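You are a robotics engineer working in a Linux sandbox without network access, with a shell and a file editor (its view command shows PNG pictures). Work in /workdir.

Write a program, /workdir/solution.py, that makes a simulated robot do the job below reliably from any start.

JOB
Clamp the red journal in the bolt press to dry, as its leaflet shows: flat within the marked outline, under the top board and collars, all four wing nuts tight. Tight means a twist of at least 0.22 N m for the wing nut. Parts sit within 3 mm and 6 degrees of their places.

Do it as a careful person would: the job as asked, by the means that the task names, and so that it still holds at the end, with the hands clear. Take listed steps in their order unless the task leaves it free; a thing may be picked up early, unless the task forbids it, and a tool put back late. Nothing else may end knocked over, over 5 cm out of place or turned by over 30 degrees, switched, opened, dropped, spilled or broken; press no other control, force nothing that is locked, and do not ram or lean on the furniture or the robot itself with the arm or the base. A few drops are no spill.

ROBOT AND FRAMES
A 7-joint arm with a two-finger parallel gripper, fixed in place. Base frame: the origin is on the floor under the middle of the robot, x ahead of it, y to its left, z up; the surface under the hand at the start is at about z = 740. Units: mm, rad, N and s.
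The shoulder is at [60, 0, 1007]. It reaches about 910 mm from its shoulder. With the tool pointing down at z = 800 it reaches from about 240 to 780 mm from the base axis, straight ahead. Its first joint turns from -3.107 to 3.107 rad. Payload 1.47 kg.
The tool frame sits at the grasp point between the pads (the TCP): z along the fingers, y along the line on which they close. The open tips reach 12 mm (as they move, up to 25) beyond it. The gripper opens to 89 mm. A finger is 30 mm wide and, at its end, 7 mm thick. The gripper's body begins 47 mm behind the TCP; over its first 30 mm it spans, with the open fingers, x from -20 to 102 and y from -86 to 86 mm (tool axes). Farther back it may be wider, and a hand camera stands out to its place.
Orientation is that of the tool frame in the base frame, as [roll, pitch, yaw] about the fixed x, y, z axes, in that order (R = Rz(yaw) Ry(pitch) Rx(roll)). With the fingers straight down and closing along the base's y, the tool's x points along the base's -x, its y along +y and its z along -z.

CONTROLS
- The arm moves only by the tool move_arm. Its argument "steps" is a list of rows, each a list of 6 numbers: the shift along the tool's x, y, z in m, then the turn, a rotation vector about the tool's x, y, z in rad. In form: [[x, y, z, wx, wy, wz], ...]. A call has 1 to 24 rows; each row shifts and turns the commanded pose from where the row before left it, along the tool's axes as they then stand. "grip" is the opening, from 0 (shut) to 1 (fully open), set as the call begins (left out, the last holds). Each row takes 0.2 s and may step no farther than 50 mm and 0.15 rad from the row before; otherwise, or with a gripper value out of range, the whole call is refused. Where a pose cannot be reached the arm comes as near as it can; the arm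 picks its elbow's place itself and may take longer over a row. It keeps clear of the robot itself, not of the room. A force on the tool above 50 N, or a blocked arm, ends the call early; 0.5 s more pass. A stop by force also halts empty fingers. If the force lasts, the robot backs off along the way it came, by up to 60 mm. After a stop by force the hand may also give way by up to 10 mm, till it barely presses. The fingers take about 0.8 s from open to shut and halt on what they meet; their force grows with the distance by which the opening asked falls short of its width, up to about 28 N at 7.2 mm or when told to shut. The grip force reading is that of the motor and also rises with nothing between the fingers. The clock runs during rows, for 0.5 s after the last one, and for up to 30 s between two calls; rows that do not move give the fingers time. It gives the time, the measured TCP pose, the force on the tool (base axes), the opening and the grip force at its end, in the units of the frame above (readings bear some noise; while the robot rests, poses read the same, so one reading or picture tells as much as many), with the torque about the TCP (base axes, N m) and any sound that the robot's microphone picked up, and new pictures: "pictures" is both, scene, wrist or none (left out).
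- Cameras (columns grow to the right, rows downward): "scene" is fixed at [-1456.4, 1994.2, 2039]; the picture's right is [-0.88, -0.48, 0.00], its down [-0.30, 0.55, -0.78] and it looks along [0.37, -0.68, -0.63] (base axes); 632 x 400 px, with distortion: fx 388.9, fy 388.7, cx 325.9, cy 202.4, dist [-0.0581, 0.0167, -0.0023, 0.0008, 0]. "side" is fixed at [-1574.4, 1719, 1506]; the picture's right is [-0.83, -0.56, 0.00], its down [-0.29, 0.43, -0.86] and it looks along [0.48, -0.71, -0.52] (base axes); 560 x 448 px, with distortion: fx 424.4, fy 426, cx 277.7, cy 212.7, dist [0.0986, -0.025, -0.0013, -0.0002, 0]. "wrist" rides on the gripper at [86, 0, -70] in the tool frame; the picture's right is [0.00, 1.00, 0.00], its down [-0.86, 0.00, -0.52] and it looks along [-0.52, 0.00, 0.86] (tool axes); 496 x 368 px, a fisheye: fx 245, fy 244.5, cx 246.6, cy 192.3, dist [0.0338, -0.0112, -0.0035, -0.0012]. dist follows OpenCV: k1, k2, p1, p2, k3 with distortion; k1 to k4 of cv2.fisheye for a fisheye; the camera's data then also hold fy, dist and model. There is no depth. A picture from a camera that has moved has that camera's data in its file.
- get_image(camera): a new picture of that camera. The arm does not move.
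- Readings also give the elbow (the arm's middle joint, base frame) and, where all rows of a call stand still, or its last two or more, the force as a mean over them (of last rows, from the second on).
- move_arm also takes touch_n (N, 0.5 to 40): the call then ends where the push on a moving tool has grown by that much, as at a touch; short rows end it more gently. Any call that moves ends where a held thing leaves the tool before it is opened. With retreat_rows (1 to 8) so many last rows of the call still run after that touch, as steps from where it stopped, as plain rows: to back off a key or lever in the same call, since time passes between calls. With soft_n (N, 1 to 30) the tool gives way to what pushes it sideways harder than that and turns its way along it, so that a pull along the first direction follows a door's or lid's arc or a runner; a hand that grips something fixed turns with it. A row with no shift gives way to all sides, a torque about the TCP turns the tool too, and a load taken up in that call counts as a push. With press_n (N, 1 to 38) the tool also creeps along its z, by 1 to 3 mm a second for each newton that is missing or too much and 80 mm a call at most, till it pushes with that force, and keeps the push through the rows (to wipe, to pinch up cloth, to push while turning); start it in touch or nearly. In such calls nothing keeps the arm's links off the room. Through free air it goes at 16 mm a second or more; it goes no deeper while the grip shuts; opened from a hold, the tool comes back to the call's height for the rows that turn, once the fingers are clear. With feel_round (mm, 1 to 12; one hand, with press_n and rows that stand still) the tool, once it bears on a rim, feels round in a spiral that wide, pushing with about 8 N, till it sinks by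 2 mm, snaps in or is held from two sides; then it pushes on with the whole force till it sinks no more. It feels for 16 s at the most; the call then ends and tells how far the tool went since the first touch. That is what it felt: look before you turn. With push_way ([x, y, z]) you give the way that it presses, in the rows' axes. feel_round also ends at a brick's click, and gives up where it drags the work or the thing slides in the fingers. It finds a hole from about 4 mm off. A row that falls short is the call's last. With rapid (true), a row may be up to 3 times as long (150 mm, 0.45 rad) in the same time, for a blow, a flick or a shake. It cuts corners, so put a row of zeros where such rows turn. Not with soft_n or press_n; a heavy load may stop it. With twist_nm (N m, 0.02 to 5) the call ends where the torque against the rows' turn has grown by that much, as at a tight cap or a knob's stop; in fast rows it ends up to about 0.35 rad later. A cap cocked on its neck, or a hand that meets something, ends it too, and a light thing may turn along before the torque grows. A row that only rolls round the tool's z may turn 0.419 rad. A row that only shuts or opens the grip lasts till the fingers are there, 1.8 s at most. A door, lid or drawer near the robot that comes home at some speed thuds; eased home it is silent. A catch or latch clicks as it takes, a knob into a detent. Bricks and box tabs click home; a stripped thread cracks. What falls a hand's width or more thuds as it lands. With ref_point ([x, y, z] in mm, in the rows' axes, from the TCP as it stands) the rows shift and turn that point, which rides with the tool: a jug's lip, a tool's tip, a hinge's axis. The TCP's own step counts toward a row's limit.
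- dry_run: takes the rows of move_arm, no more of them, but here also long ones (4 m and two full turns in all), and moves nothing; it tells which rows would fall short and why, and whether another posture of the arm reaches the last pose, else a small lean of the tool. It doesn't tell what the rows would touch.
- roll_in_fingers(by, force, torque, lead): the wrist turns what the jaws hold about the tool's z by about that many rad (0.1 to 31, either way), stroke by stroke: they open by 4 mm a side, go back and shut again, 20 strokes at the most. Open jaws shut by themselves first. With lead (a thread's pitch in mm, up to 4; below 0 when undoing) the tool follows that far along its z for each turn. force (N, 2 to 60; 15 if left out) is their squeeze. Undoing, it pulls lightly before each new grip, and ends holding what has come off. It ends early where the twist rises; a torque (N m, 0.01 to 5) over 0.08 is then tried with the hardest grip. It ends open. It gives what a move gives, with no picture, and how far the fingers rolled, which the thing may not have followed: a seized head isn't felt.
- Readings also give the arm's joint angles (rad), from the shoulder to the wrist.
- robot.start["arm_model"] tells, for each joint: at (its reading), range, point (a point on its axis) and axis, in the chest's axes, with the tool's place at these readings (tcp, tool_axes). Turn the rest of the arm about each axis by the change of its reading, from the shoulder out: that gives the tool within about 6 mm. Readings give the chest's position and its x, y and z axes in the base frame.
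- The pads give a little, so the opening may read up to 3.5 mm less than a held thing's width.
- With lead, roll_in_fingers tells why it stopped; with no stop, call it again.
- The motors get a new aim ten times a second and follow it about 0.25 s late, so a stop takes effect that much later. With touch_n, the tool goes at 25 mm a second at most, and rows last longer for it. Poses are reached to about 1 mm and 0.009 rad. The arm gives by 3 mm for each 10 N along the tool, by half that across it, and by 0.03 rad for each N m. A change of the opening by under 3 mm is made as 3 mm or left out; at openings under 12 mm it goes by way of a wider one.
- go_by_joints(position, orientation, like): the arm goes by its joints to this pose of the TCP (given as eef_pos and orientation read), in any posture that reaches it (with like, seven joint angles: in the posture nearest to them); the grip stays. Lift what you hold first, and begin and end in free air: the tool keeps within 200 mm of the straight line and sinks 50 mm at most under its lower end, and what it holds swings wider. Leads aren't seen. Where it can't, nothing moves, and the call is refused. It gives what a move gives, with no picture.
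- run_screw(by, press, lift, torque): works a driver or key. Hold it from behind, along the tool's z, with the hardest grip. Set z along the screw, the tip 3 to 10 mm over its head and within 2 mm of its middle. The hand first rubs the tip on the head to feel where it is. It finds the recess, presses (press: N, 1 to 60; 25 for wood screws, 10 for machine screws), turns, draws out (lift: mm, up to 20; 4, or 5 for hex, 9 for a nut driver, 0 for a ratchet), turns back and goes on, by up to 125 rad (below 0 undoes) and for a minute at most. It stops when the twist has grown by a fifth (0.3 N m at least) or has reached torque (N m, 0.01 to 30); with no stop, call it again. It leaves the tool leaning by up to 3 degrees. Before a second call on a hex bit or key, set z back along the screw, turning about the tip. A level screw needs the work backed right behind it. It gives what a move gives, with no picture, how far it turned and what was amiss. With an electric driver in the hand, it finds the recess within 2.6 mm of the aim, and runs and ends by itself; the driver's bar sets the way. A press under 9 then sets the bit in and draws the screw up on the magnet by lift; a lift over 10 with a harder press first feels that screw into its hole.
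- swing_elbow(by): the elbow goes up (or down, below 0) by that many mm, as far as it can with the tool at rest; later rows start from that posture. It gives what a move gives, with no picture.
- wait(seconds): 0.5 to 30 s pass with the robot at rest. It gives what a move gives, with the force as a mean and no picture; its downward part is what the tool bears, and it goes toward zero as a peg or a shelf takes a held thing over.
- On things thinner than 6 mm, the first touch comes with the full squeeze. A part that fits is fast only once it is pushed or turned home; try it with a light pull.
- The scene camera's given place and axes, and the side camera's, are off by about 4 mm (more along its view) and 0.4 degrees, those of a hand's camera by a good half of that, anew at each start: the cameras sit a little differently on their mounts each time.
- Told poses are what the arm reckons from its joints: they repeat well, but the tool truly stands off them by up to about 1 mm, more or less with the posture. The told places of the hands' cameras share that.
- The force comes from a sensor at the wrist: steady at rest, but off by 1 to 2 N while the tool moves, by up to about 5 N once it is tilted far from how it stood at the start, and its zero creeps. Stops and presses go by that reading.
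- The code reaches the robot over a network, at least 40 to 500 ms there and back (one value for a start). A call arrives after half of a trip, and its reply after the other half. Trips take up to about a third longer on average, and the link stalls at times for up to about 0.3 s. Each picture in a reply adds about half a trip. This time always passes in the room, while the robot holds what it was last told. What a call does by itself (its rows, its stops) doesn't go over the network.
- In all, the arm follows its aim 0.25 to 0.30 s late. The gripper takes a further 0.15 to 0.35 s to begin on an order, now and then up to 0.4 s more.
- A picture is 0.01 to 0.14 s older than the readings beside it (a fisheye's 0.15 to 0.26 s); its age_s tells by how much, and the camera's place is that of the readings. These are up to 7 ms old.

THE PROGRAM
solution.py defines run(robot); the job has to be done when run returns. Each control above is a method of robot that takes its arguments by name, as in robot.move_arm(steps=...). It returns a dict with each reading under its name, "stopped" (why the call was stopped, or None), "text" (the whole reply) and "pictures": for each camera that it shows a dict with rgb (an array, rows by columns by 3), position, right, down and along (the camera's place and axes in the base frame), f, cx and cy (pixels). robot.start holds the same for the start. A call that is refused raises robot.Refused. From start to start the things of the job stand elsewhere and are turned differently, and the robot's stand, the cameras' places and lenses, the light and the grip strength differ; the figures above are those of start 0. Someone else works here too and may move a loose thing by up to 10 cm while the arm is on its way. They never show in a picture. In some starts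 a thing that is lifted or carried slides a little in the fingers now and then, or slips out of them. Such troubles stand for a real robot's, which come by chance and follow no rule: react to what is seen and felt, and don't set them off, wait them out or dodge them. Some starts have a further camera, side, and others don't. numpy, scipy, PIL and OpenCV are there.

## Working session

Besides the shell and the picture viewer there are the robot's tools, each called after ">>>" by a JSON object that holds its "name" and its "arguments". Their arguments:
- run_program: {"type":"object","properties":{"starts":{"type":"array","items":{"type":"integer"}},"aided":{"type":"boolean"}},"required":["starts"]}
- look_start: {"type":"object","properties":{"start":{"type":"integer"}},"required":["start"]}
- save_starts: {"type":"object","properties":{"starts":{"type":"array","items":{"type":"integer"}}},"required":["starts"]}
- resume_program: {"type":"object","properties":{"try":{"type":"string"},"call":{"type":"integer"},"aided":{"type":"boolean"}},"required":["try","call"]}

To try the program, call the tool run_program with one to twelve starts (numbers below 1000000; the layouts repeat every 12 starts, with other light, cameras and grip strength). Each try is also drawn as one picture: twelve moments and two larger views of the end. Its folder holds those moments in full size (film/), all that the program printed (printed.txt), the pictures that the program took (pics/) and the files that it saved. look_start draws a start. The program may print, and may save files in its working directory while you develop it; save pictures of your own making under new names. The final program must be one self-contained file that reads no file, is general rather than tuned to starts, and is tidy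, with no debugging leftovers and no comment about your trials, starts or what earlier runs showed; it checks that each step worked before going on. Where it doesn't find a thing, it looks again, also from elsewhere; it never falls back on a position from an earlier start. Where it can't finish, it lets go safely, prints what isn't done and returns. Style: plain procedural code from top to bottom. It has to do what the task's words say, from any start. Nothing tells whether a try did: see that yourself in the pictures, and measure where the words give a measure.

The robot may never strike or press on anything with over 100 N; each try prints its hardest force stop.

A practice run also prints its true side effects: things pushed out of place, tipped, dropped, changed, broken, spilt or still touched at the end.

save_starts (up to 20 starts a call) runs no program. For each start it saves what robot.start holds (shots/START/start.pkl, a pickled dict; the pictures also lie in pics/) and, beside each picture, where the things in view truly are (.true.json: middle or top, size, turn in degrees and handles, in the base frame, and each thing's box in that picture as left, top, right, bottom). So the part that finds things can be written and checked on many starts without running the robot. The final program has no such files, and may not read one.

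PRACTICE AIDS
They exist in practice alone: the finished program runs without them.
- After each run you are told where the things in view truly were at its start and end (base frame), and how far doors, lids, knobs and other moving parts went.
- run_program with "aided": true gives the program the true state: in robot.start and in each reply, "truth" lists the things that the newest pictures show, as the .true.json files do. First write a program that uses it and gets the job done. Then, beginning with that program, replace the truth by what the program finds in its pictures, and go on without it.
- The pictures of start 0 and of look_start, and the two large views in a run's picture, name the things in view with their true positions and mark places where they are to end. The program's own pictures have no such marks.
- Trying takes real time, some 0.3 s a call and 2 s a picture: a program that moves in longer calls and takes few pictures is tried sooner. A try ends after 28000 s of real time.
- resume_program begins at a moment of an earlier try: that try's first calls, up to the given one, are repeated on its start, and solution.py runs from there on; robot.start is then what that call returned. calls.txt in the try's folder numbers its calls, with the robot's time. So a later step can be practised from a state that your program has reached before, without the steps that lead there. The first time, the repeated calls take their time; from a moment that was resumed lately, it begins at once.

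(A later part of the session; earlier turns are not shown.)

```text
.1, 0.0] T [0.01, 0.0, -0.01] w 49.9 0.1 [0.12, 0.326, -0.023, 1.73, 0.009, 1.089, 0.094] None
 46.9 [615.3, 55.4, 930.2] [3.141, 0.002, 0.002] F [0.2, 0.0, 0.0] T [0.01, 0.03, -0.01] w 49.9 0.1 [0.119, 0.326, -0.023, 1.73, 0.009, 1.089, 0.093] None
gbj 50.3 [591.0, -386.8, 899.9] [3.141, -0.002, 0.227] F [-0.3, 0.2, -0.1] T [-0.03, -0.02, 0.0] w 49.9 0.0 [-0.614, 0.721, -0.024, 1.204, 0.019, 1.216, -0.867] None
 51.6 [591.2, -387.0, 900.3] [3.141, -0.002, 0.227] F [-0.1, 0.1, 0.1] T [-0.03, -0.01, 0.0] w 49.9 0.0 [-0.614, 0.721, -0.024, 1.204, 0.019, 1.216, -0.867] None
gbj 55.2 [775.9, 114.6, 900.8] [3.138, -0.702, 0.147] F [0.2, 0.5, 0.3] T [-0.05, 0.05, -0.04] w 49.9 0.1 [0.234, 0.593, -0.075, 1.744, 0.117, 0.106, -0.07] None
 56.5 [776.0, 114.2, 900.8] [3.138, -0.702, 0.147] F [-0.1, 0.3, 0.2] T [-0.03, 0.01, -0.04] w 49.9 0.1 [0.236, 0.593, -0.075, 1.742, 0.117, 0.106, -0.07] None
gbj 59.0 [603.1, 128.7, 891.0] [3.14, 0.0, 0.213] F [-0.2, 0.4, 0.5] T [-0.05, -0.05, 0.0] w 49.9 0.1 [0.248, 0.365, -0.016, 1.791, 0.005, 0.986, 0.017] None
 60.3 [603.3, 128.5, 890.5] [3.14, 0.002, 0.211] F [0.0, 0.0, 0.5] T [0.01, 0.0, -0.01] w 49.9 0.1 [0.248, 0.367, -0.017, 1.787, 0.005, 0.988, 0.019] None
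gbj 62.2 [515.2, 152.5, 890.0] [3.14, -0.002, 0.288] F [0.4, 0.5, 0.2] T [-0.05, 0.06, 0.0] w 49.9 0.0 [0.298, 0.124, 0.026, 2.126, -0.007, 0.89, 0.04] None
 63.5 [515.3, 152.5, 890.0] [3.14, 0.0, 0.286] F [0.1, 0.4, -0.1] T [-0.05, 0.02, 0.0] w 49.9 0.1 [0.298, 0.126, 0.026, 2.124, -0.005, 0.892, 0.04] None
gbj 67.1 [617.5, 174.4, 901.5] [-3.138, -0.697, 0.271] F [0.1, 0.8, 0.3] T [-0.08, 0.04, -0.07] w 49.9 0.1 [0.414, 0.209, -0.124, 2.339, -0.084, -0.101, 0.117] None
 68.4 [617.5, 174.3, 901.6] [-3.138, -0.697, 0.271] F [0.2, 0.7, 0.3] T [-0.08, 0.04, -0.07] w 49.9 0.0 [0.414, 0.209, -0.124, 2.339, -0.084, -0.101, 0.117] None
gbj 70.8 [624.6, -125.7, 900.8] [-3.14, -0.698, -0.201] F [0.1, 0.8, 0.3] T [-0.09, 0.05, -0.09] w 49.9 0.0 [-0.337, 0.197, 0.108, 2.363, -0.04, -0.113, 0.003] None
 72.1 [624.5, -126.1, 900.8] [-3.141, -0.698, -0.201] F [0.3, 0.7, 0.7] T [-0.05, 0.1, -0.08] w 49.9 0.0 [-0.335, 0.197, 0.105, 2.363, -0.04, -0.113, 0.003] None
gbj 74.7 [407.8, -28.7, 890.3] [-3.14, -0.003, -0.073] F [-0.1, 0.1, 0.1] T [-0.02, 0.0, 0.0] w 49.9 0.2 [-0.089, -0.304, 0.005, 2.588, 0.005, 0.853, -0.012] None
 76.1 [408.2, -29.0, 890.2] [-3.14, -0.002, -0.075] F [-0.1, 0.1, 0.1] T [-0.02, -0.02, 0.0] w 49.9 0.0 [-0.089, -0.3, 0.005, 2.585, 0.005, 0.857, -0.012] None

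start 6: the program ran to its end; ended at 67 s after 50 calls; force stops 0; side effects: none; picture: runs/007_start6/film.png
truly, at the start (base frame, mm): bolt press middle [571.0, 29.0, 790.0], turned -92.0 degrees; red journal middle [574.0, 226.0, 801.0], turned 144.0 degrees; top board middle [498.0, -222.0, 762.0], turned -21.0 degrees; black collar middle [362.0, 27.0, 746.0], turned 135.0 degrees; black collar middle [841.0, 348.0, 746.0], turned -126.0 degrees; black collar middle [688.0, -7.0, 746.0], turned 44.0 degrees; wing nut middle [569.0, 344.0, 748.0], turned 28.0 degrees; wing nut middle [729.0, 94.0, 748.0], turned -148.0 degrees; wing nut middle [399.0, 231.0, 748.0], turned 75.0 degrees; wing nut middle [736.0, -105.0, 748.0], turned -22.0 degrees; book rest middle [574.0, 226.0, 760.0], turned -126.0 degrees
truly, at the end (base frame, mm): bolt press middle [571.0, 29.0, 790.0], turned -92.0 degrees; red journal middle [574.0, 226.0, 801.0], turned 144.0 degrees; top board middle [498.0, -222.0, 762.0], turned -21.0 degrees; black collar middle [362.0, 27.0, 746.0], turned 135.0 degrees; black collar middle [841.0, 348.0, 746.0], turned -126.0 degrees; black collar middle [683.0, 243.0, 746.0], turned 37.0 degrees; black collar middle [688.0, -7.0, 746.0], turned 44.0 degrees; wing nut middle [729.0, 94.0, 748.0], turned -148.0 degrees; wing nut middle [736.0, -105.0, 748.0], turned -22.0 degrees; book rest middle [574.0, 226.0, 760.0], turned -126.0 degrees; yellow painting t-shirt middle [666.0, 540.0, 775.0], its own corners (two of the hem, then the upper outer ends) [[746.0, 536.0, 742.0], [671.0, 517.0, 741.0], [649.0, 639.0, 741.0], [727.0, 467.0, 743.0]], the middle of its top edge [574.0, 593.0, 742.0], 17% lying open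; press leaflet middle [879.0, 62.0, 873.0], turned -90.0 degrees; mailer leaflet middle [881.0, 630.0, 873.0], turned -90.0 degrees
] F [-0.1, 0.0, 0.0] T [0.0, -0.01, -0.01] w 50.2 0.1 [0.433, 0.337, -0.021, 1.714, 0.009, 1.093, 1.04] None
 40.7 [573.9, 225.9, 930.0] [3.14, 0.002, -0.63] F [0.0, 0.0, 0.0] T [0.0, -0.01, 0.0] w 50.2 0.1 [0.433, 0.335, -0.021, 1.716, 0.009, 1.093, 1.038] None
gbj 43.3 [497.7, -222.1, 899.6] [3.14, -0.002, -0.366] F [0.1, 0.1, 0.1] T [-0.02, 0.02, -0.01] w 50.2 0.1 [-0.436, 0.143, -0.033, 2.07, 0.003, 0.927, -0.105] None
 44.4 [498.1, -221.8, 899.7] [3.138, -0.002, -0.368] F [0.1, 0.1, 0.1] T [-0.01, 0.02, -0.01] w 50.2 0.0 [-0.436, 0.143, -0.033, 2.068, 0.003, 0.927, -0.103] None
gbj 47.2 [482.5, 292.6, 900.8] [3.136, -0.698, 0.544] F [0.3, -0.1, 0.1] T [0.01, 0.06, 0.02] w 50.2 0.1 [0.197, 0.058, 0.227, 2.396, -1.491, -0.061, 1.391] None
 48.4 [482.6, 291.6, 901.2] [3.138, -0.698, 0.543] F [0.3, 0.0, 0.0] T [0.01, 0.04, 0.02] w 50.2 0.0 [0.195, 0.054, 0.227, 2.4, -1.485, -0.063, 1.384] None
gbj 51.3 [629.2, 80.4, 900.9] [-3.14, -0.702, 0.129] F [0.3, -0.2, 0.2] T [0.03, 0.06, 0.02] w 50.2 0.1 [0.162, 0.187, -0.061, 2.374, -0.215, -0.124, 0.201] None
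 52.4 [629.1, 80.9, 901.2] [-3.14, -0.702, 0.129] F [0.3, 0.1, -0.2] T [0.0, 0.03, 0.0] w 50.2 0.1 [0.164, 0.187, -0.061, 2.374, -0.215, -0.124, 0.201] None
gbj 54.8 [398.2, 231.1, 890.2] [3.136, -0.003, 0.529] F [0.1, 0.1, 0.0] T [-0.01, 0.02, 0.0] w 50.2 0.0 [0.593, -0.096, 0.007, 2.386, -0.005, 0.85, 0.077] None
 55.9 [398.7, 230.9, 890.1] [3.138, -0.004, 0.527] F [0.1, -0.1, 0.0] T [0.02, 0.01, -0.01] w 50.2 0.1 [0.593, -0.096, 0.007, 2.384, -0.005, 0.85, 0.075] None
gbj 58.1 [636.2, -92.1, 901.1] [3.138, -0.7, -0.138] F [0.3, -0.5, -0.2] T [0.04, 0.03, 0.02] w 50.2 0.1 [-0.239, 0.209, 0.082, 2.346, 0.014, -0.112, -0.042] None
 59.3 [636.3, -90.9, 900.9] [3.141, -0.7, -0.144] F [0.2, 0.1, -0.2] T [-0.01, 0.01, -0.01] w 50.2 0.1 [-0.216, 0.208, 0.061, 2.344, 0.016, -0.11, -0.035] None
gbj 61.7 [361.8, 27.0, 890.4] [3.138, -0.003, 0.077] F [0.2, 0.1, 0.1] T [-0.01, 0.03, 0.0] w 50.2 0.0 [0.077, -0.482, 0.016, 2.73, 0.005, 0.892, 0.01] None
 62.8 [361.7, 27.0, 890.5] [3.138, -0.002, 0.075] F [0.3, 0.2, 0.2] T [-0.02, 0.05, 0.0] w 50.2 0.1 [0.077, -0.482, 0.016, 2.73, 0.005, 0.892, 0.01] None
gbj 65.2 [747.8, 309.9, 900.8] [-3.14, -0.695, 0.391] F [0.0, -0.2, -0.2] T [0.04, 0.0, 0.01] w 50.2 0.0 [0.478, 0.682, -0.063, 1.583, 0.037, 0.183, 0.019] None
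 66.4 [748.1, 309.8, 901.3] [-3.14, -0.695, 0.389] F [0.3, -0.1, -0.1] T [0.01, 0.02, 0.01] w 50.2 0.0 [0.478, 0.682, -0.063, 1.583, 0.037, 0.182, 0.021] None

start 7: the program ran to its end; ended at 89 s after 50 calls; force stops 0; side effects: none; picture: runs/007_start7/film.png
truly, at the start (base frame, mm): bolt press middle [623.0, -171.0, 790.0], turned -161.0 degrees; red journal middle [566.0, 2.0, 801.0], turned -175.0 degrees; top board middle [500.0, -410.0, 762.0], turned 36.0 degrees; black collar middle [731.0, -5.0, 746.0], turned -73.0 degrees; black collar middle [480.0, 164.0, 746.0], turned -60.0 degrees; black collar middle [764.0, 164.0, 746.0], turned -104.0 degrees; black collar middle [363.0, -103.0, 746.0], turned 27.0 degrees; wing nut middle [549.0, 94.0, 748.0], turned 35.0 degrees; wing nut middle [831.0, 91.0, 748.0], turned -12.0 degrees; wing nut middle [306.0, 71.0, 748.0], turned -12.0 degrees; wing nut middle [651.0, 129.0, 748.0], turned 171.0 degrees; book rest middle [566.0, 2.0, 760.0], turned -85.0 degrees
truly, at the end (base frame, mm): bolt press middle [623.0, -171.0, 790.0], turned -161.0 degrees; red journal middle [566.0, 2.0, 801.0], turned -175.0 degrees; top board middle [500.0, -410.0, 762.0], turned 36.0 degrees; black collar middle [731.0, -5.0, 746.0], turned -73.0 degrees; black collar middle [480.0, 164.0, 746.0], turned -60.0 degrees; black collar middle [363.0, -103.0, 746.0], turned 27.0 degrees; wing nut middle [549.0, 94.0, 748.0], turned 35.0 degrees; wing nut middle [306.0, 71.0, 748.0], turned -12.0 degrees; wing nut middle [651.0, 129.0, 748.0], turned 171.0 degrees; book rest middle [566.0, 2.0, 760.0], turned -85.0 degrees; yellow painting t-shirt middle [666.0, 340.0, 775.0], its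 own corners (two of the hem, then the upper outer ends) [[746.0, 336.0, 742.0], [671.0, 317.0, 741.0], [649.0, 439.0, 741.0], [727.0, 267.0, 743.0]], the middle of its top edge [574.0, 393.0, 742.0], 17% lying open
0.2, 0.0] T [0.03, -0.06, 0.0] w 49.6 0.1 [0.061, 0.152, -0.059, 1.963, 0.01, 1.025, -0.087] None
 52.2 [565.9, 2.5, 930.5] [3.141, -0.002, 0.085] F [-0.3, -0.2, 0.1] T [0.03, -0.05, 0.0] w 49.6 0.0 [0.061, 0.154, -0.059, 1.963, 0.01, 1.025, -0.089] None
gbj 56.6 [500.2, -409.8, 900.0] [3.138, 0.0, 0.625] F [-0.2, -0.2, 0.0] T [0.03, -0.03, 0.0] w 49.6 0.0 [-0.733, 0.496, -0.019, 1.566, 0.009, 1.075, -1.379] None
 58.2 [500.2, -409.8, 900.0] [3.138, 0.0, 0.625] F [-0.3, 0.0, 0.1] T [-0.01, -0.04, 0.0] w 49.6 0.1 [-0.733, 0.496, -0.019, 1.566, 0.01, 1.075, -1.379] None
gbj 62.5 [548.9, 93.4, 890.1] [3.14, 0.0, 0.166] F [-0.6, 0.1, 0.2] T [-0.01, -0.09, 0.0] w 49.6 0.0 [0.169, 0.18, 0.021, 2.053, -0.007, 0.911, 0.028] None
 64.0 [548.8, 93.5, 890.1] [3.14, 0.0, 0.166] F [-0.5, 0.0, 0.2] T [0.01, -0.07, 0.0] w 49.6 0.1 [0.169, 0.18, 0.021, 2.053, -0.007, 0.911, 0.028] None
gbj 67.3 [731.4, 79.6, 900.7] [3.141, -0.696, 0.107] F [-0.6, 0.1, 0.0] T [-0.04, -0.06, -0.03] w 49.6 0.0 [0.239, 0.456, -0.101, 1.962, 0.241, 0.031, -0.18] None
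 68.8 [731.4, 79.5, 900.8] [3.142, -0.694, 0.106] F [-0.6, 0.1, 0.1] T [-0.03, -0.07, -0.02] w 49.6 0.0 [0.241, 0.456, -0.101, 1.962, 0.241, 0.031, -0.178] None
gbj 72.3 [305.9, 70.5, 890.0] [3.141, -0.004, 0.227] F [-0.4, -0.1, 0.2] T [0.01, -0.06, 0.0] w 49.6 0.0 [0.25, -0.698, 0.033, 2.866, 0.024, 0.969, 0.033] None
 73.8 [306.1, 70.5, 890.1] [3.141, -0.004, 0.227] F [-0.4, 0.0, 0.3] T [0.0, -0.04, 0.0] w 49.6 0.1 [0.25, -0.696, 0.031, 2.864, 0.024, 0.97, 0.031] None
gbj 77.2 [552.8, 109.2, 901.0] [-3.14, -0.698, 0.198] F [-0.4, -0.1, 0.3] T [-0.01, -0.03, -0.01] w 49.6 0.0 [0.365, 0.002, -0.04, 2.606, 0.468, -0.182, -0.363] None
 78.7 [552.6, 109.1, 900.7] [3.142, -0.698, 0.195] F [-0.5, 0.1, 0.3] T [-0.03, -0.03, -0.03] w 49.6 0.0 [0.365, 0.003, -0.04, 2.608, 0.468, -0.183, -0.361] None
gbj 81.4 [630.3, -5.3, 901.0] [3.142, -0.703, -0.005] F [-0.7, -0.1, 0.5] T [-0.02, -0.02, -0.02] w 49.6 0.1 [-0.031, 0.175, 0.026, 2.396, 0.019, -0.134, -0.023] None
 82.9 [630.5, -4.4, 901.3] [3.142, -0.705, -0.004] F [-0.4, -0.1, 0.2] T [-0.01, -0.02, 0.0] w 49.6 0.0 [-0.03, 0.175, 0.024, 2.396, 0.021, -0.134, -0.023] None
gbj 86.1 [480.4, 163.6, 890.5] [3.14, -0.003, 0.328] F [-0.3, -0.1, 0.2] T [0.03, -0.05, -0.01] w 49.6 0.1 [0.237, 0.033, 0.136, 2.236, -0.009, 0.869, 0.051] None
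 87.6 [480.7, 163.2, 890.2] [-3.142, -0.002, 0.328] F [-0.4, -0.2, 0.1] T [0.03, -0.06, 0.0] w 49.6 0.2 [0.236, 0.035, 0.136, 2.236, -0.007, 0.869, 0.049] None

start 8: the program ran to its end; ended at 72 s after 50 calls; force stops 0; side effects: none; picture: runs/007_start8/film.png
truly, at the start (base frame, mm): bolt press middle [464.0, 5.0, 790.0], turned 56.0 degrees; red journal middle [602.0, 208.0, 801.0], turned 155.0 degrees; top board middle [459.0, -228.0, 762.0], turned -170.0 degrees; black collar middle [581.0, 322.0, 746.0], turned 46.0 degrees; black collar middle [715.0, 321.0, 746.0], turned 37.0 degrees; black collar middle [666.0, 327.0, 746.0], turned -82.0 degrees; black collar middle [675.0, 16.0, 746.0], turned 26.0 degrees; wing nut middle [335.0, 282.0, 748.0], turned -55.0 degrees; wing nut middle [710.0, 65.0, 748.0], turned -164.0 degrees; wing nut middle [410.0, 270.0, 748.0], turned 40.0 degrees; wing nut middle [423.0, 200.0, 748.0], turned 68.0 degrees; book rest middle [602.0, 208.0, 760.0], turned -115.0 degrees; press leaflet middle [848.0, 28.0, 873.0], turned -91.0 degrees
truly, at the end (base frame, mm): bolt press middle [464.0, 5.0, 790.0], turned 56.0 degrees; red journal middle [602.0, 208.0, 801.0], turned 155.0 degrees; top board middle [459.0, -228.0, 762.0], turned -170.0 degrees; black collar middle [581.0, 322.0, 746.0], turned 46.0 degrees; black collar middle [715.0, 321.0, 746.0], turned 37.0 degrees; black collar middle [666.0, 327.0, 746.0], turned -82.0 degrees; black collar middle [675.0, 16.0, 746.0], turned 26.0 degrees; wing nut middle [335.0, 282.0, 748.0], turned -55.0 degrees; wing nut middle [710.0, 65.0, 748.0], turned -164.0 degrees; wing nut middle [410.0, 270.0, 748.0], turned 40.0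 degrees; wing nut middle [423.0, 200.0, 748.0], turned 68.0 degrees; book rest middle [602.0, 208.0, 760.0], turned -115.0 degrees; yellow painting t-shirt middle [666.0, 540.0, 775.0], its own corners (two of the hem, then the upper outer ends) [[746.0, 536.0, 742.0], [671.0, 517.0, 741.0], [649.0, 639.0, 741.0], [727.0, 467.0, 743.0]], the middle of its top edge [574.0, 593.0, 742.0], 17% lying open; press leaflet middle [848.0, 28.0, 873.0], turned -91.0 degrees; mailer leaflet middle [881.0, 630.0, 873.0], turned -90.0 degrees
, 0.0] T [-0.03, -0.03, 0.01] w 50.4 0.1 [0.379, 0.401, -0.016, 1.618, 0.007, 1.124, 0.798] None
 42.7 [601.9, 208.1, 930.3] [3.14, 0.002, -0.434] F [-0.2, 0.1, -0.2] T [-0.01, -0.03, 0.0] w 50.4 0.1 [0.379, 0.401, -0.016, 1.62, 0.007, 1.124, 0.796] None
gbj 45.8 [458.7, -228.4, 900.1] [3.138, 0.0, 0.176] F [-0.2, 0.4, 0.0] T [-0.06, -0.02, 0.01] w 50.4 0.1 [-0.309, 0.045, -0.213, 2.192, 0.009, 0.902, -0.702] None
 47.0 [458.8, -228.3, 900.1] [3.138, 0.0, 0.175] F [-0.2, 0.2, -0.1] T [-0.03, -0.04, 0.01] w 50.4 0.0 [-0.309, 0.047, -0.211, 2.192, 0.009, 0.902, -0.7] None
gbj 50.5 [336.1, 280.8, 890.2] [-3.141, 0.001, 0.702] F [-0.1, 0.2, 0.4] T [-0.02, -0.01, 0.0] w 50.4 0.0 [0.775, -0.145, 0.019, 2.435, 0.003, 0.853, 0.091] None
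 51.7 [336.0, 280.9, 890.2] [3.14, 0.001, 0.702] F [0.0, 0.5, 0.4] T [-0.07, 0.0, 0.01] w 50.4 0.1 [0.775, -0.145, 0.019, 2.435, 0.002, 0.853, 0.091] None
gbj 54.3 [610.9, 54.4, 900.8] [3.138, -0.696, 0.091] F [0.1, 0.1, -0.1] T [-0.03, 0.02, -0.02] w 50.4 0.1 [0.206, 0.129, -0.094, 2.454, 0.056, -0.136, -0.031] None
 55.5 [610.9, 55.2, 900.9] [3.136, -0.696, 0.095] F [-0.1, 0.5, 0.1] T [-0.06, 0.01, -0.05] w 50.4 0.0 [0.208, 0.129, -0.096, 2.454, 0.056, -0.138, -0.031] None
gbj 58.9 [410.1, 269.6, 890.3] [-3.14, 0.004, 0.581] F [0.2, 0.3, -0.2] T [-0.04, 0.03, 0.0] w 50.4 0.1 [0.496, 0.009, 0.161, 2.264, 0.0, 0.871, 0.077] None
 60.2 [410.2, 269.5, 890.3] [-3.14, 0.004, 0.579] F [0.4, 0.2, -0.1] T [-0.03, 0.05, 0.0] w 50.4 0.1 [0.496, 0.009, 0.161, 2.264, 0.0, 0.871, 0.077] None
gbj 61.8 [422.9, 199.3, 890.1] [-3.135, -0.001, 0.44] F [-0.3, 0.0, -0.1] T [0.0, -0.03, 0.01] w 50.4 0.1 [0.415, -0.082, 0.084, 2.368, 0.017, 0.853, 0.047] None
 63.0 [423.1, 199.6, 890.3] [3.141, 0.002, 0.441] F [0.0, 0.2, -0.1] T [-0.02, 0.01, 0.0] w 50.4 0.1 [0.415, -0.079, 0.087, 2.363, 0.01, 0.859, 0.054] None
gbj 66.1 [493.1, 273.1, 901.1] [-3.138, -0.702, 0.503] F [-0.1, 0.1, -0.3] T [0.01, -0.03, -0.01] w 50.4 0.0 [0.311, 0.054, 0.061, 2.393, -1.539, -0.086, 1.436] None
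 67.4 [493.0, 273.1, 901.1] [-3.138, -0.702, 0.503] F [0.0, 0.3, 0.0] T [-0.03, 0.0, -0.03] w 50.4 0.2 [0.311, 0.054, 0.061, 2.393, -1.543, -0.084, 1.44] None
gbj 69.9 [623.7, 279.6, 900.8] [3.141, -0.697, 0.423] F [-0.2, 0.2, -0.1] T [-0.03, -0.02, -0.02] w 50.4 0.0 [0.358, 0.333, 0.033, 2.133, -0.552, -0.024, 0.52] None
 71.2 [623.4, 279.7, 901.0] [3.142, -0.698, 0.424] F [-0.4, 0.2, -0.3] T [-0.02, -0.06, -0.03] w 50.4 0.0 [0.363, 0.333, 0.03, 2.135, -0.555, -0.026, 0.524] None

start 9: the program ran to its end; ended at 65 s after 50 calls; force stops 0; side effects: none; picture: runs/007_start9/film.png
truly, at the start (base frame, mm): bolt press middle [545.0, -87.0, 790.0], turned 11.0 degrees; red journal middle [568.0, 66.0, 801.0], turned -177.0 degrees; top board middle [508.0, -309.0, 762.0], turned -155.0 degrees; black collar middle [664.0, 179.0, 746.0], turned 18.0 degrees; black collar middle [749.0, 76.0, 746.0], turned 164.0 degrees; black collar middle [720.0, 25.0, 746.0], turned 79.0 degrees; black collar middle [668.0, 116.0, 746.0], turned -5.0 degrees; wing nut middle [495.0, 156.0, 748.0], turned -114.0 degrees; wing nut middle [431.0, 79.0, 748.0], turned -138.0 degrees; wing nut middle [516.0, 233.0, 748.0], turned -32.0 degrees; wing nut middle [806.0, 131.0, 748.0], turned 88.0 degrees; book rest middle [568.0, 66.0, 760.0], turned -87.0 degrees
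truly, at the end (base frame, mm): bolt press middle [545.0, -87.0, 790.0], turned 11.0 degrees; red journal middle [568.0, 66.0, 801.0], turned -177.0 degrees; top board middle [508.0, -309.0, 762.0], turned -155.0 degrees; black collar middle [664.0, 179.0, 746.0], turned 18.0 degrees; black collar middle [749.0, 76.0, 746.0], turned 164.0 degrees; black collar middle [720.0, 25.0, 746.0], turned 79.0 degrees; black collar middle [668.0, 116.0, 746.0], turned -5.0 degrees; wing nut middle [806.0, 131.0, 748.0], turned 88.0 degrees; book rest middle [568.0, 66.0, 760.0], turned -87.0 degrees; press leaflet middle [882.0, -120.0, 873.0], turned -90.0 degrees; yellow painting t-shirt middle [666.0, 390.0, 775.0], its own corners (two of the hem, then the upper outer ends) [[747.0, 385.0, 742.0], [671.0, 367.0, 741.0], [650.0, 488.0, 741.0], [727.0, 317.0, 743.0]], the middle of its top edge [574.0, 443.0, 742.0], 17% lying open; order tray middle [680.0, 390.0, 606.0], turned -90.0 degrees
.054] F [-0.7, -0.3, -0.2] T [0.04, -0.1, 0.01] w 49.6 0.1 [0.066, 0.178, 0.07, 1.932, -0.017, 1.033, 0.091] None
 39.7 [568.4, 66.6, 930.2] [3.138, 0.002, 0.054] F [-0.7, -0.4, 0.0] T [0.06, -0.11, 0.01] w 50.0 0.0 [0.065, 0.176, 0.07, 1.932, -0.017, 1.033, 0.089] None
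gbj 42.3 [507.9, -309.1, 899.8] [-3.142, 0.002, 0.436] F [-0.4, 0.5, 0.1] T [-0.08, -0.06, 0.01] w 49.6 0.0 [-0.56, 0.311, -0.049, 1.841, 0.016, 0.99, -1.051] None
 43.4 [508.0, -309.0, 899.8] [3.14, 0.002, 0.436] F [-0.6, 0.3, 0.1] T [-0.04, -0.09, 0.0] w 49.6 0.1 [-0.56, 0.311, -0.049, 1.843, 0.014, 0.99, -1.051] None
gbj 46.5 [495.5, 155.5, 890.0] [-3.14, 0.0, 0.304] F [-0.4, 0.1, 0.5] T [-0.01, -0.05, 0.0] w 49.6 0.0 [0.311, 0.072, 0.031, 2.192, -0.002, 0.878, 0.04] None
 47.7 [495.5, 155.6, 890.0] [-3.14, 0.0, 0.304] F [-0.4, 0.4, 0.4] T [-0.05, -0.07, 0.0] w 49.6 0.0 [0.311, 0.072, 0.031, 2.192, -0.002, 0.878, 0.04] None
gbj 49.2 [431.4, 77.4, 889.4] [3.141, -0.004, 0.18] F [-0.4, 0.3, -0.1] T [-0.06, -0.03, 0.0] w 49.6 0.0 [0.237, -0.197, -0.031, 2.491, -0.009, 0.845, 0.031] None
 50.3 [431.3, 78.0, 890.3] [3.142, 0.0, 0.182] F [0.1, 0.3, 0.1] T [-0.05, 0.01, 0.01] w 49.6 0.0 [0.239, -0.195, -0.031, 2.485, -0.009, 0.85, 0.033] None
gbj 52.1 [516.3, 232.3, 890.0] [-3.14, 0.001, 0.424] F [-0.1, 0.4, 0.4] T [-0.05, -0.02, 0.01] w 50.0 0.2 [0.457, 0.225, 0.012, 1.993, 0.0, 0.927, 0.047] None
 53.3 [516.4, 232.5, 890.2] [-3.138, 0.0, 0.422] F [-0.2, 0.1, 0.3] T [-0.02, -0.04, 0.01] w 50.0 0.0 [0.457, 0.223, 0.012, 1.995, 0.0, 0.923, 0.047] None
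gbj 56.4 [706.8, 114.8, 901.2] [-3.14, -0.699, 0.16] F [-0.1, 0.2, 0.1] T [-0.02, -0.01, -0.02] w 50.0 0.0 [0.208, 0.4, -0.033, 2.053, -0.009, -0.01, 0.031] None
 57.5 [706.8, 115.0, 901.3] [-3.14, -0.699, 0.16] F [-0.2, 0.0, 0.0] T [0.01, -0.02, 0.0] w 50.0 0.0 [0.208, 0.4, -0.033, 2.053, -0.009, -0.01, 0.03] None
gbj 60.4 [566.8, 153.0, 901.2] [3.141, -0.699, 0.26] F [-0.1, 0.3, -0.2] T [-0.02, -0.03, -0.01] w 49.6 0.1 [0.614, 0.082, -0.182, 2.492, 0.691, -0.161, -0.541] None
 61.6 [566.8, 153.0, 901.2] [3.141, -0.699, 0.26] F [0.1, 0.3, -0.1] T [-0.02, 0.01, -0.03] w 49.6 0.2 [0.614, 0.082, -0.18, 2.492, 0.691, -0.161, -0.541] None
gbj 63.5 [649.1, 65.8, 901.1] [3.138, -0.698, 0.101] F [0.1, 0.8, -0.1] T [-0.08, 0.01, -0.06] w 49.6 0.0 [0.155, 0.232, -0.056, 2.309, -0.082, -0.098, 0.089] None
 64.7 [648.9, 65.5, 901.1] [3.14, -0.7, 0.101] F [0.1, 0.2, -0.2] T [0.0, 0.0, -0.01] w 50.0 0.1 [0.148, 0.232, -0.049, 2.311, -0.079, -0.099, 0.086] None

start 10: the program ran to its end; ended at 73 s after 47 calls; force stops 0; side effects: none; picture: runs/007_start10/film.png
truly, at the start (base frame, mm): bolt press middle [609.0, -184.0, 790.0], turned -126.0 degrees; red journal middle [590.0, 15.0, 801.0], turned -176.0 degrees; top board middle [676.0, -425.0, 762.0], turned -166.0 degrees; black collar middle [407.0, -49.0, 746.0], turned 125.0 degrees; black collar middle [600.0, 119.0, 746.0], turned 25.0 degrees; black collar middle [773.0, -79.0, 746.0], turned 167.0 degrees; black collar middle [536.0, 95.0, 746.0], turned -129.0 degrees; wing nut middle [461.0, 177.0, 748.0], turned -62.0 degrees; wing nut middle [667.0, 115.0, 748.0], turned -69.0 degrees; wing nut middle [706.0, -7.0, 748.0], turned 169.0 degrees; wing nut middle [757.0, 70.0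, 748.0], turned 85.0 degrees; book rest middle [590.0, 15.0, 760.0], turned -86.0 degrees; yellow painting t-shirt middle [716.0, 340.0, 775.0], its own corners (two of the hem, then the upper outer ends) [[796.0, 336.0, 742.0], [721.0, 317.0, 741.0], [699.0, 439.0, 741.0], [777.0, 267.0, 743.0]], the middle of its top edge [624.0, 393.0, 742.0], 17% lying open
truly, at the end (base frame, mm): bolt press middle [609.0, -184.0, 790.0], turned -126.0 degrees; red journal middle [590.0, 15.0, 801.0], turned -176.0 degrees; top board middle [676.0, -425.0, 762.0], turned -166.0 degrees; black collar middle [407.0, -49.0, 746.0], turned 125.0 degrees; black collar middle [600.0, 119.0, 746.0], turned 25.0 degrees; black collar middle [773.0, -79.0, 746.0], turned 167.0 degrees; black collar middle [536.0, 95.0, 746.0], turned -129.0 degrees; wing nut middle [461.0, 177.0, 748.0], turned -62.0 degrees; wing nut middle [667.0, 115.0, 748.0], turned -69.0 degrees; wing nut middle [706.0, -7.0, 748.0], turned 169.0 degrees; wing nut middle [757.0, 70.0, 748.0], turned 85.0 degrees; book rest middle [590.0, 15.0, 760.0], turned -86.0 degrees; yellow painting t-shirt middle [716.0, 340.0, 775.0], its own corners (two of the hem, then the upper outer ends) [[796.0, 336.0, 742.0], [721.0, 317.0, 741.0], [699.0, 439.0, 741.0], [777.0, 267.0, 743.0]], the middle of its top edge [624.0, 393.0, 742.0], 17% lying open; press leaflet middle [932.0, -170.0, 873.0], turned -90.0 degrees
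 [-0.346, 0.351, 0.038, 1.693, -0.01, 1.096, -2.602] None
grip 42.5 [599.9, -173.0, 930.4] [3.138, 0.0, 2.299] F [0.0, 0.1, -0.3] T [-0.01, -0.01, 0.0] w 50.0 0.0 [-0.346, 0.351, 0.038, 1.693, -0.01, 1.096, -2.602] None
gbj 46.6 [590.5, 14.7, 930.4] [3.14, -0.002, 0.066] F [0.1, 0.0, -0.1] T [0.0, 0.01, 0.0] w 50.0 0.0 [0.052, 0.232, -0.026, 1.859, 0.003, 1.049, -0.042] None
 48.0 [590.5, 14.7, 930.2] [3.14, 0.0, 0.068] F [-0.3, 0.1, -0.2] T [-0.01, -0.05, 0.0] w 50.0 0.1 [0.051, 0.232, -0.024, 1.859, 0.005, 1.049, -0.044] None
fail board min() iterable argument is empty
gbj 50.5 [460.5, 177.7, 889.7] [3.142, 0.0, 0.363] F [0.1, 0.3, -0.2] T [-0.05, 0.01, 0.0] w 50.0 0.1 [0.257, -0.003, 0.162, 2.281, 0.0, 0.866, 0.054] None
 52.0 [461.3, 176.7, 890.1] [3.14, 0.0, 0.364] F [0.0, 0.3, 0.0] T [-0.04, 0.01, 0.0] w 50.0 0.0 [0.255, -0.003, 0.161, 2.279, -0.002, 0.866, 0.052] None
gbj 54.9 [567.7, 98.1, 900.8] [-3.135, -0.696, 0.167] F [0.4, 1.2, -0.5] T [-0.17, -0.03, -0.14] w 50.0 0.0 [0.239, 0.033, 0.033, 2.569, 0.379, -0.168, -0.291] None
 56.3 [567.7, 97.8, 900.5] [-3.135, -0.696, 0.167] F [0.6, 1.2, -0.8] T [-0.16, -0.03, -0.13] w 50.0 0.0 [0.241, 0.035, 0.033, 2.569, 0.379, -0.169, -0.293] None
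gbj 58.6 [605.7, -5.0, 901.7] [-3.141, -0.702, -0.005] F [0.8, 1.5, -0.5] T [-0.18, 0.02, -0.15] w 50.0 0.1 [-0.051, 0.11, 0.106, 2.473, 0.332, -0.15, -0.288] None
 60.0 [605.4, -5.8, 901.6] [3.14, -0.7, -0.007] F [0.6, 1.2, -0.4] T [-0.16, 0.0, -0.15] w 50.0 0.1 [-0.047, 0.108, 0.101, 2.475, 0.332, -0.15, -0.29] None
gbj 62.2 [657.3, 60.5, 901.0] [3.137, -0.696, 0.094] F [0.8, 0.7, -0.5] T [-0.12, 0.01, -0.09] w 50.0 0.1 [0.143, 0.251, -0.051, 2.279, -0.058, -0.086, 0.065] None
 63.6 [657.0, 61.4, 901.5] [3.138, -0.698, 0.094] F [0.3, 1.1, -0.4] T [-0.16, -0.04, -0.14] w 50.0 0.1 [0.134, 0.25, -0.042, 2.281, -0.054, -0.087, 0.061] None
gbj 66.5 [406.3, -48.6, 890.4] [3.138, -0.002, -0.12] F [-0.3, 0.3, -0.2] T [-0.05, -0.03, 0.0] w 50.0 0.1 [-0.126, -0.298, -0.012, 2.583, -0.009, 0.855, -0.012] None
 67.9 [406.6, -48.3, 890.2] [3.138, 0.0, -0.119] F [-0.1, 0.0, -0.1] T [0.0, -0.01, 0.0] w 50.0 0.1 [-0.126, -0.297, -0.012, 2.581, -0.009, 0.857, -0.012] None
gbj 71.3 [600.4, 118.2, 890.0] [3.14, 0.002, 0.192] F [-0.2, 0.2, 0.1] T [-0.02, -0.03, 0.0] w 50.0 0.1 [0.223, 0.351, -0.009, 1.813, 0.0, 0.979, 0.023] None
 72.7 [600.4, 118.3, 890.0] [3.14, 0.002, 0.192] F [-0.3, 0.0, 0.0] T [0.0, -0.04, -0.01] w 50.0 0.0 [0.223, 0.351, -0.009, 1.812, 0.0, 0.979, 0.023] None

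start 11: the program ran to its end; ended at 74 s after 50 calls; force stops 0; side effects: none; picture: runs/007_start11/film.png
truly, at the start (base frame, mm): bolt press middle [540.0, -170.0, 790.0], turned -90.0 degrees; red journal middle [550.0, 7.0, 801.0], turned -179.0 degrees; top board middle [616.0, -395.0, 762.0], turned -163.0 degrees; black collar middle [399.0, -163.0, 746.0], turned -82.0 degrees; black collar middle [442.0, 33.0, 746.0], turned -44.0 degrees; black collar middle [375.0, 5.0, 746.0], turned 67.0 degrees; black collar middle [657.0, -79.0, 746.0], turned 42.0 degrees; wing nut middle [728.0, 166.0, 748.0], turned -44.0 degrees; wing nut middle [636.0, 87.0, 748.0], turned 73.0 degrees; wing nut middle [699.0, 89.0, 748.0], turned -158.0 degrees; book rest middle [550.0, 7.0, 760.0], turned -89.0 degrees
truly, at the end (base frame, mm): bolt press middle [540.0, -170.0, 790.0], turned -90.0 degrees; red journal middle [550.0, 7.0, 801.0], turned -179.0 degrees; top board middle [616.0, -395.0, 762.0], turned -163.0 degrees; black collar middle [399.0, -163.0, 746.0], turned -82.0 degrees; black collar middle [442.0, 33.0, 746.0], turned -44.0 degrees; black collar middle [375.0, 5.0, 746.0], turned 67.0 degrees; black collar middle [657.0, -79.0, 746.0], turned 42.0 degrees; wing nut middle [728.0, 166.0, 748.0], turned -44.0 degrees; wing nut middle [636.0, 87.0, 748.0], turned 73.0 degrees; book rest middle [550.0, 7.0, 760.0], turned -89.0 degrees; yellow painting t-shirt middle [666.0, 340.0, 775.0], its own corners (two of the hem, then the upper outer ends) [[746.0, 336.0, 742.0], [671.0, 317.0, 741.0], [649.0, 439.0, 741.0], [727.0, 267.0, 743.0]], the middle of its top edge [574.0, 393.0, 742.0], 17% lying open
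.03, -0.01] w 49.6 0.0 [-0.101, 0.106, 0.122, 2.025, -0.019, 1.016, 0.014] None
 45.5 [549.4, 7.1, 930.0] [3.14, 0.003, 0.016] F [0.3, 0.2, 0.3] T [-0.02, 0.04, -0.01] w 49.6 0.0 [-0.103, 0.106, 0.122, 2.025, -0.017, 1.016, 0.012] None
gbj 48.3 [615.7, -395.5, 899.2] [-3.14, 0.003, 0.297] F [-0.1, -0.4, 0.1] T [0.05, -0.01, 0.0] w 49.6 0.0 [-0.621, 0.859, 0.007, 0.972, -0.007, 1.316, -0.913] None
 49.6 [615.8, -395.2, 899.7] [-3.141, 0.003, 0.297] F [-0.1, 0.1, 0.0] T [-0.03, 0.0, 0.0] w 49.6 0.0 [-0.62, 0.855, 0.005, 0.976, -0.007, 1.314, -0.911] None
gbj 52.8 [629.4, 144.6, 901.3] [-3.14, -0.702, 0.225] F [-0.1, 0.6, 0.2] T [-0.08, -0.04, -0.08] w 49.6 0.1 [0.325, 0.22, -0.094, 2.33, -0.119, -0.11, 0.136] None
 54.1 [629.5, 143.9, 900.9] [3.141, -0.7, 0.225] F [-0.2, 0.2, 0.1] T [-0.05, -0.04, -0.06] w 49.6 0.1 [0.323, 0.22, -0.094, 2.33, -0.119, -0.108, 0.134] None
gbj 57.0 [636.2, 87.0, 889.9] [3.141, -0.003, 0.135] F [-0.1, 0.0, 0.1] T [-0.01, -0.02, -0.01] w 49.6 0.1 [0.164, 0.443, -0.016, 1.676, 0.009, 1.019, 0.01] None
 58.3 [636.1, 87.0, 889.8] [3.141, -0.003, 0.135] F [0.0, 0.3, 0.2] T [-0.05, 0.0, -0.01] w 49.6 0.1 [0.164, 0.443, -0.017, 1.677, 0.007, 1.018, 0.01] None
gbj 61.2 [598.8, 77.0, 901.2] [-3.138, -0.703, 0.122] F [0.2, -0.3, -0.4] T [0.0, -0.06, -0.03] w 49.6 0.0 [0.265, 0.106, -0.106, 2.491, 0.068, -0.157, -0.033] None
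 62.5 [599.0, 76.4, 901.3] [-3.138, -0.702, 0.122] F [-0.1, -0.1, -0.1] T [-0.01, -0.07, -0.04] w 49.6 0.1 [0.264, 0.105, -0.106, 2.491, 0.068, -0.154, -0.033] None
gbj 64.5 [620.7, -13.5, 900.9] [-3.14, -0.7, -0.021] F [0.2, 0.0, -0.1] T [-0.05, -0.03, -0.06] w 49.6 0.0 [-0.059, 0.148, 0.042, 2.429, 0.033, -0.138, -0.035] None
 65.8 [620.5, -13.8, 900.8] [-3.14, -0.7, -0.021] F [-0.2, 0.2, 0.1] T [-0.05, -0.07, -0.07] w 49.6 0.1 [-0.061, 0.148, 0.042, 2.431, 0.033, -0.138, -0.037] None
gbj 68.6 [398.4, -162.9, 890.1] [3.142, 0.002, -0.388] F [-0.1, 0.2, 0.2] T [-0.03, -0.02, 0.0] w 49.6 0.2 [-0.4, -0.206, -0.049, 2.496, -0.014, 0.853, -0.051] None
 69.9 [398.7, -162.8, 890.0] [3.14, 0.002, -0.386] F [-0.3, 0.0, 0.0] T [-0.01, -0.06, 0.0] w 49.6 0.0 [-0.398, -0.206, -0.047, 2.496, -0.014, 0.853, -0.049] None
gbj 72.3 [441.8, 33.7, 890.0] [-3.14, 0.004, 0.073] F [0.2, -0.1, 0.0] T [0.02, 0.01, 0.0] w 49.6 0.0 [0.094, -0.178, -0.007, 2.47, 0.002, 0.855, 0.014] None
 73.6 [441.7, 33.1, 890.1] [-3.138, 0.004, 0.071] F [-0.1, 0.0, 0.1] T [-0.01, -0.03, 0.0] w 49.6 0.0 [0.093, -0.178, -0.009, 2.47, 0.003, 0.853, 0.012] None
```

```bash
ls /workdir/runs
```

```text
002_start0
003_start0
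004_start5
005_start0
006_start0
007_start0
007_start1
007_start10
007_start11
007_start2
007_start3
007_start4
007_start5
007_start6
007_start7
007_start8
007_start9
```

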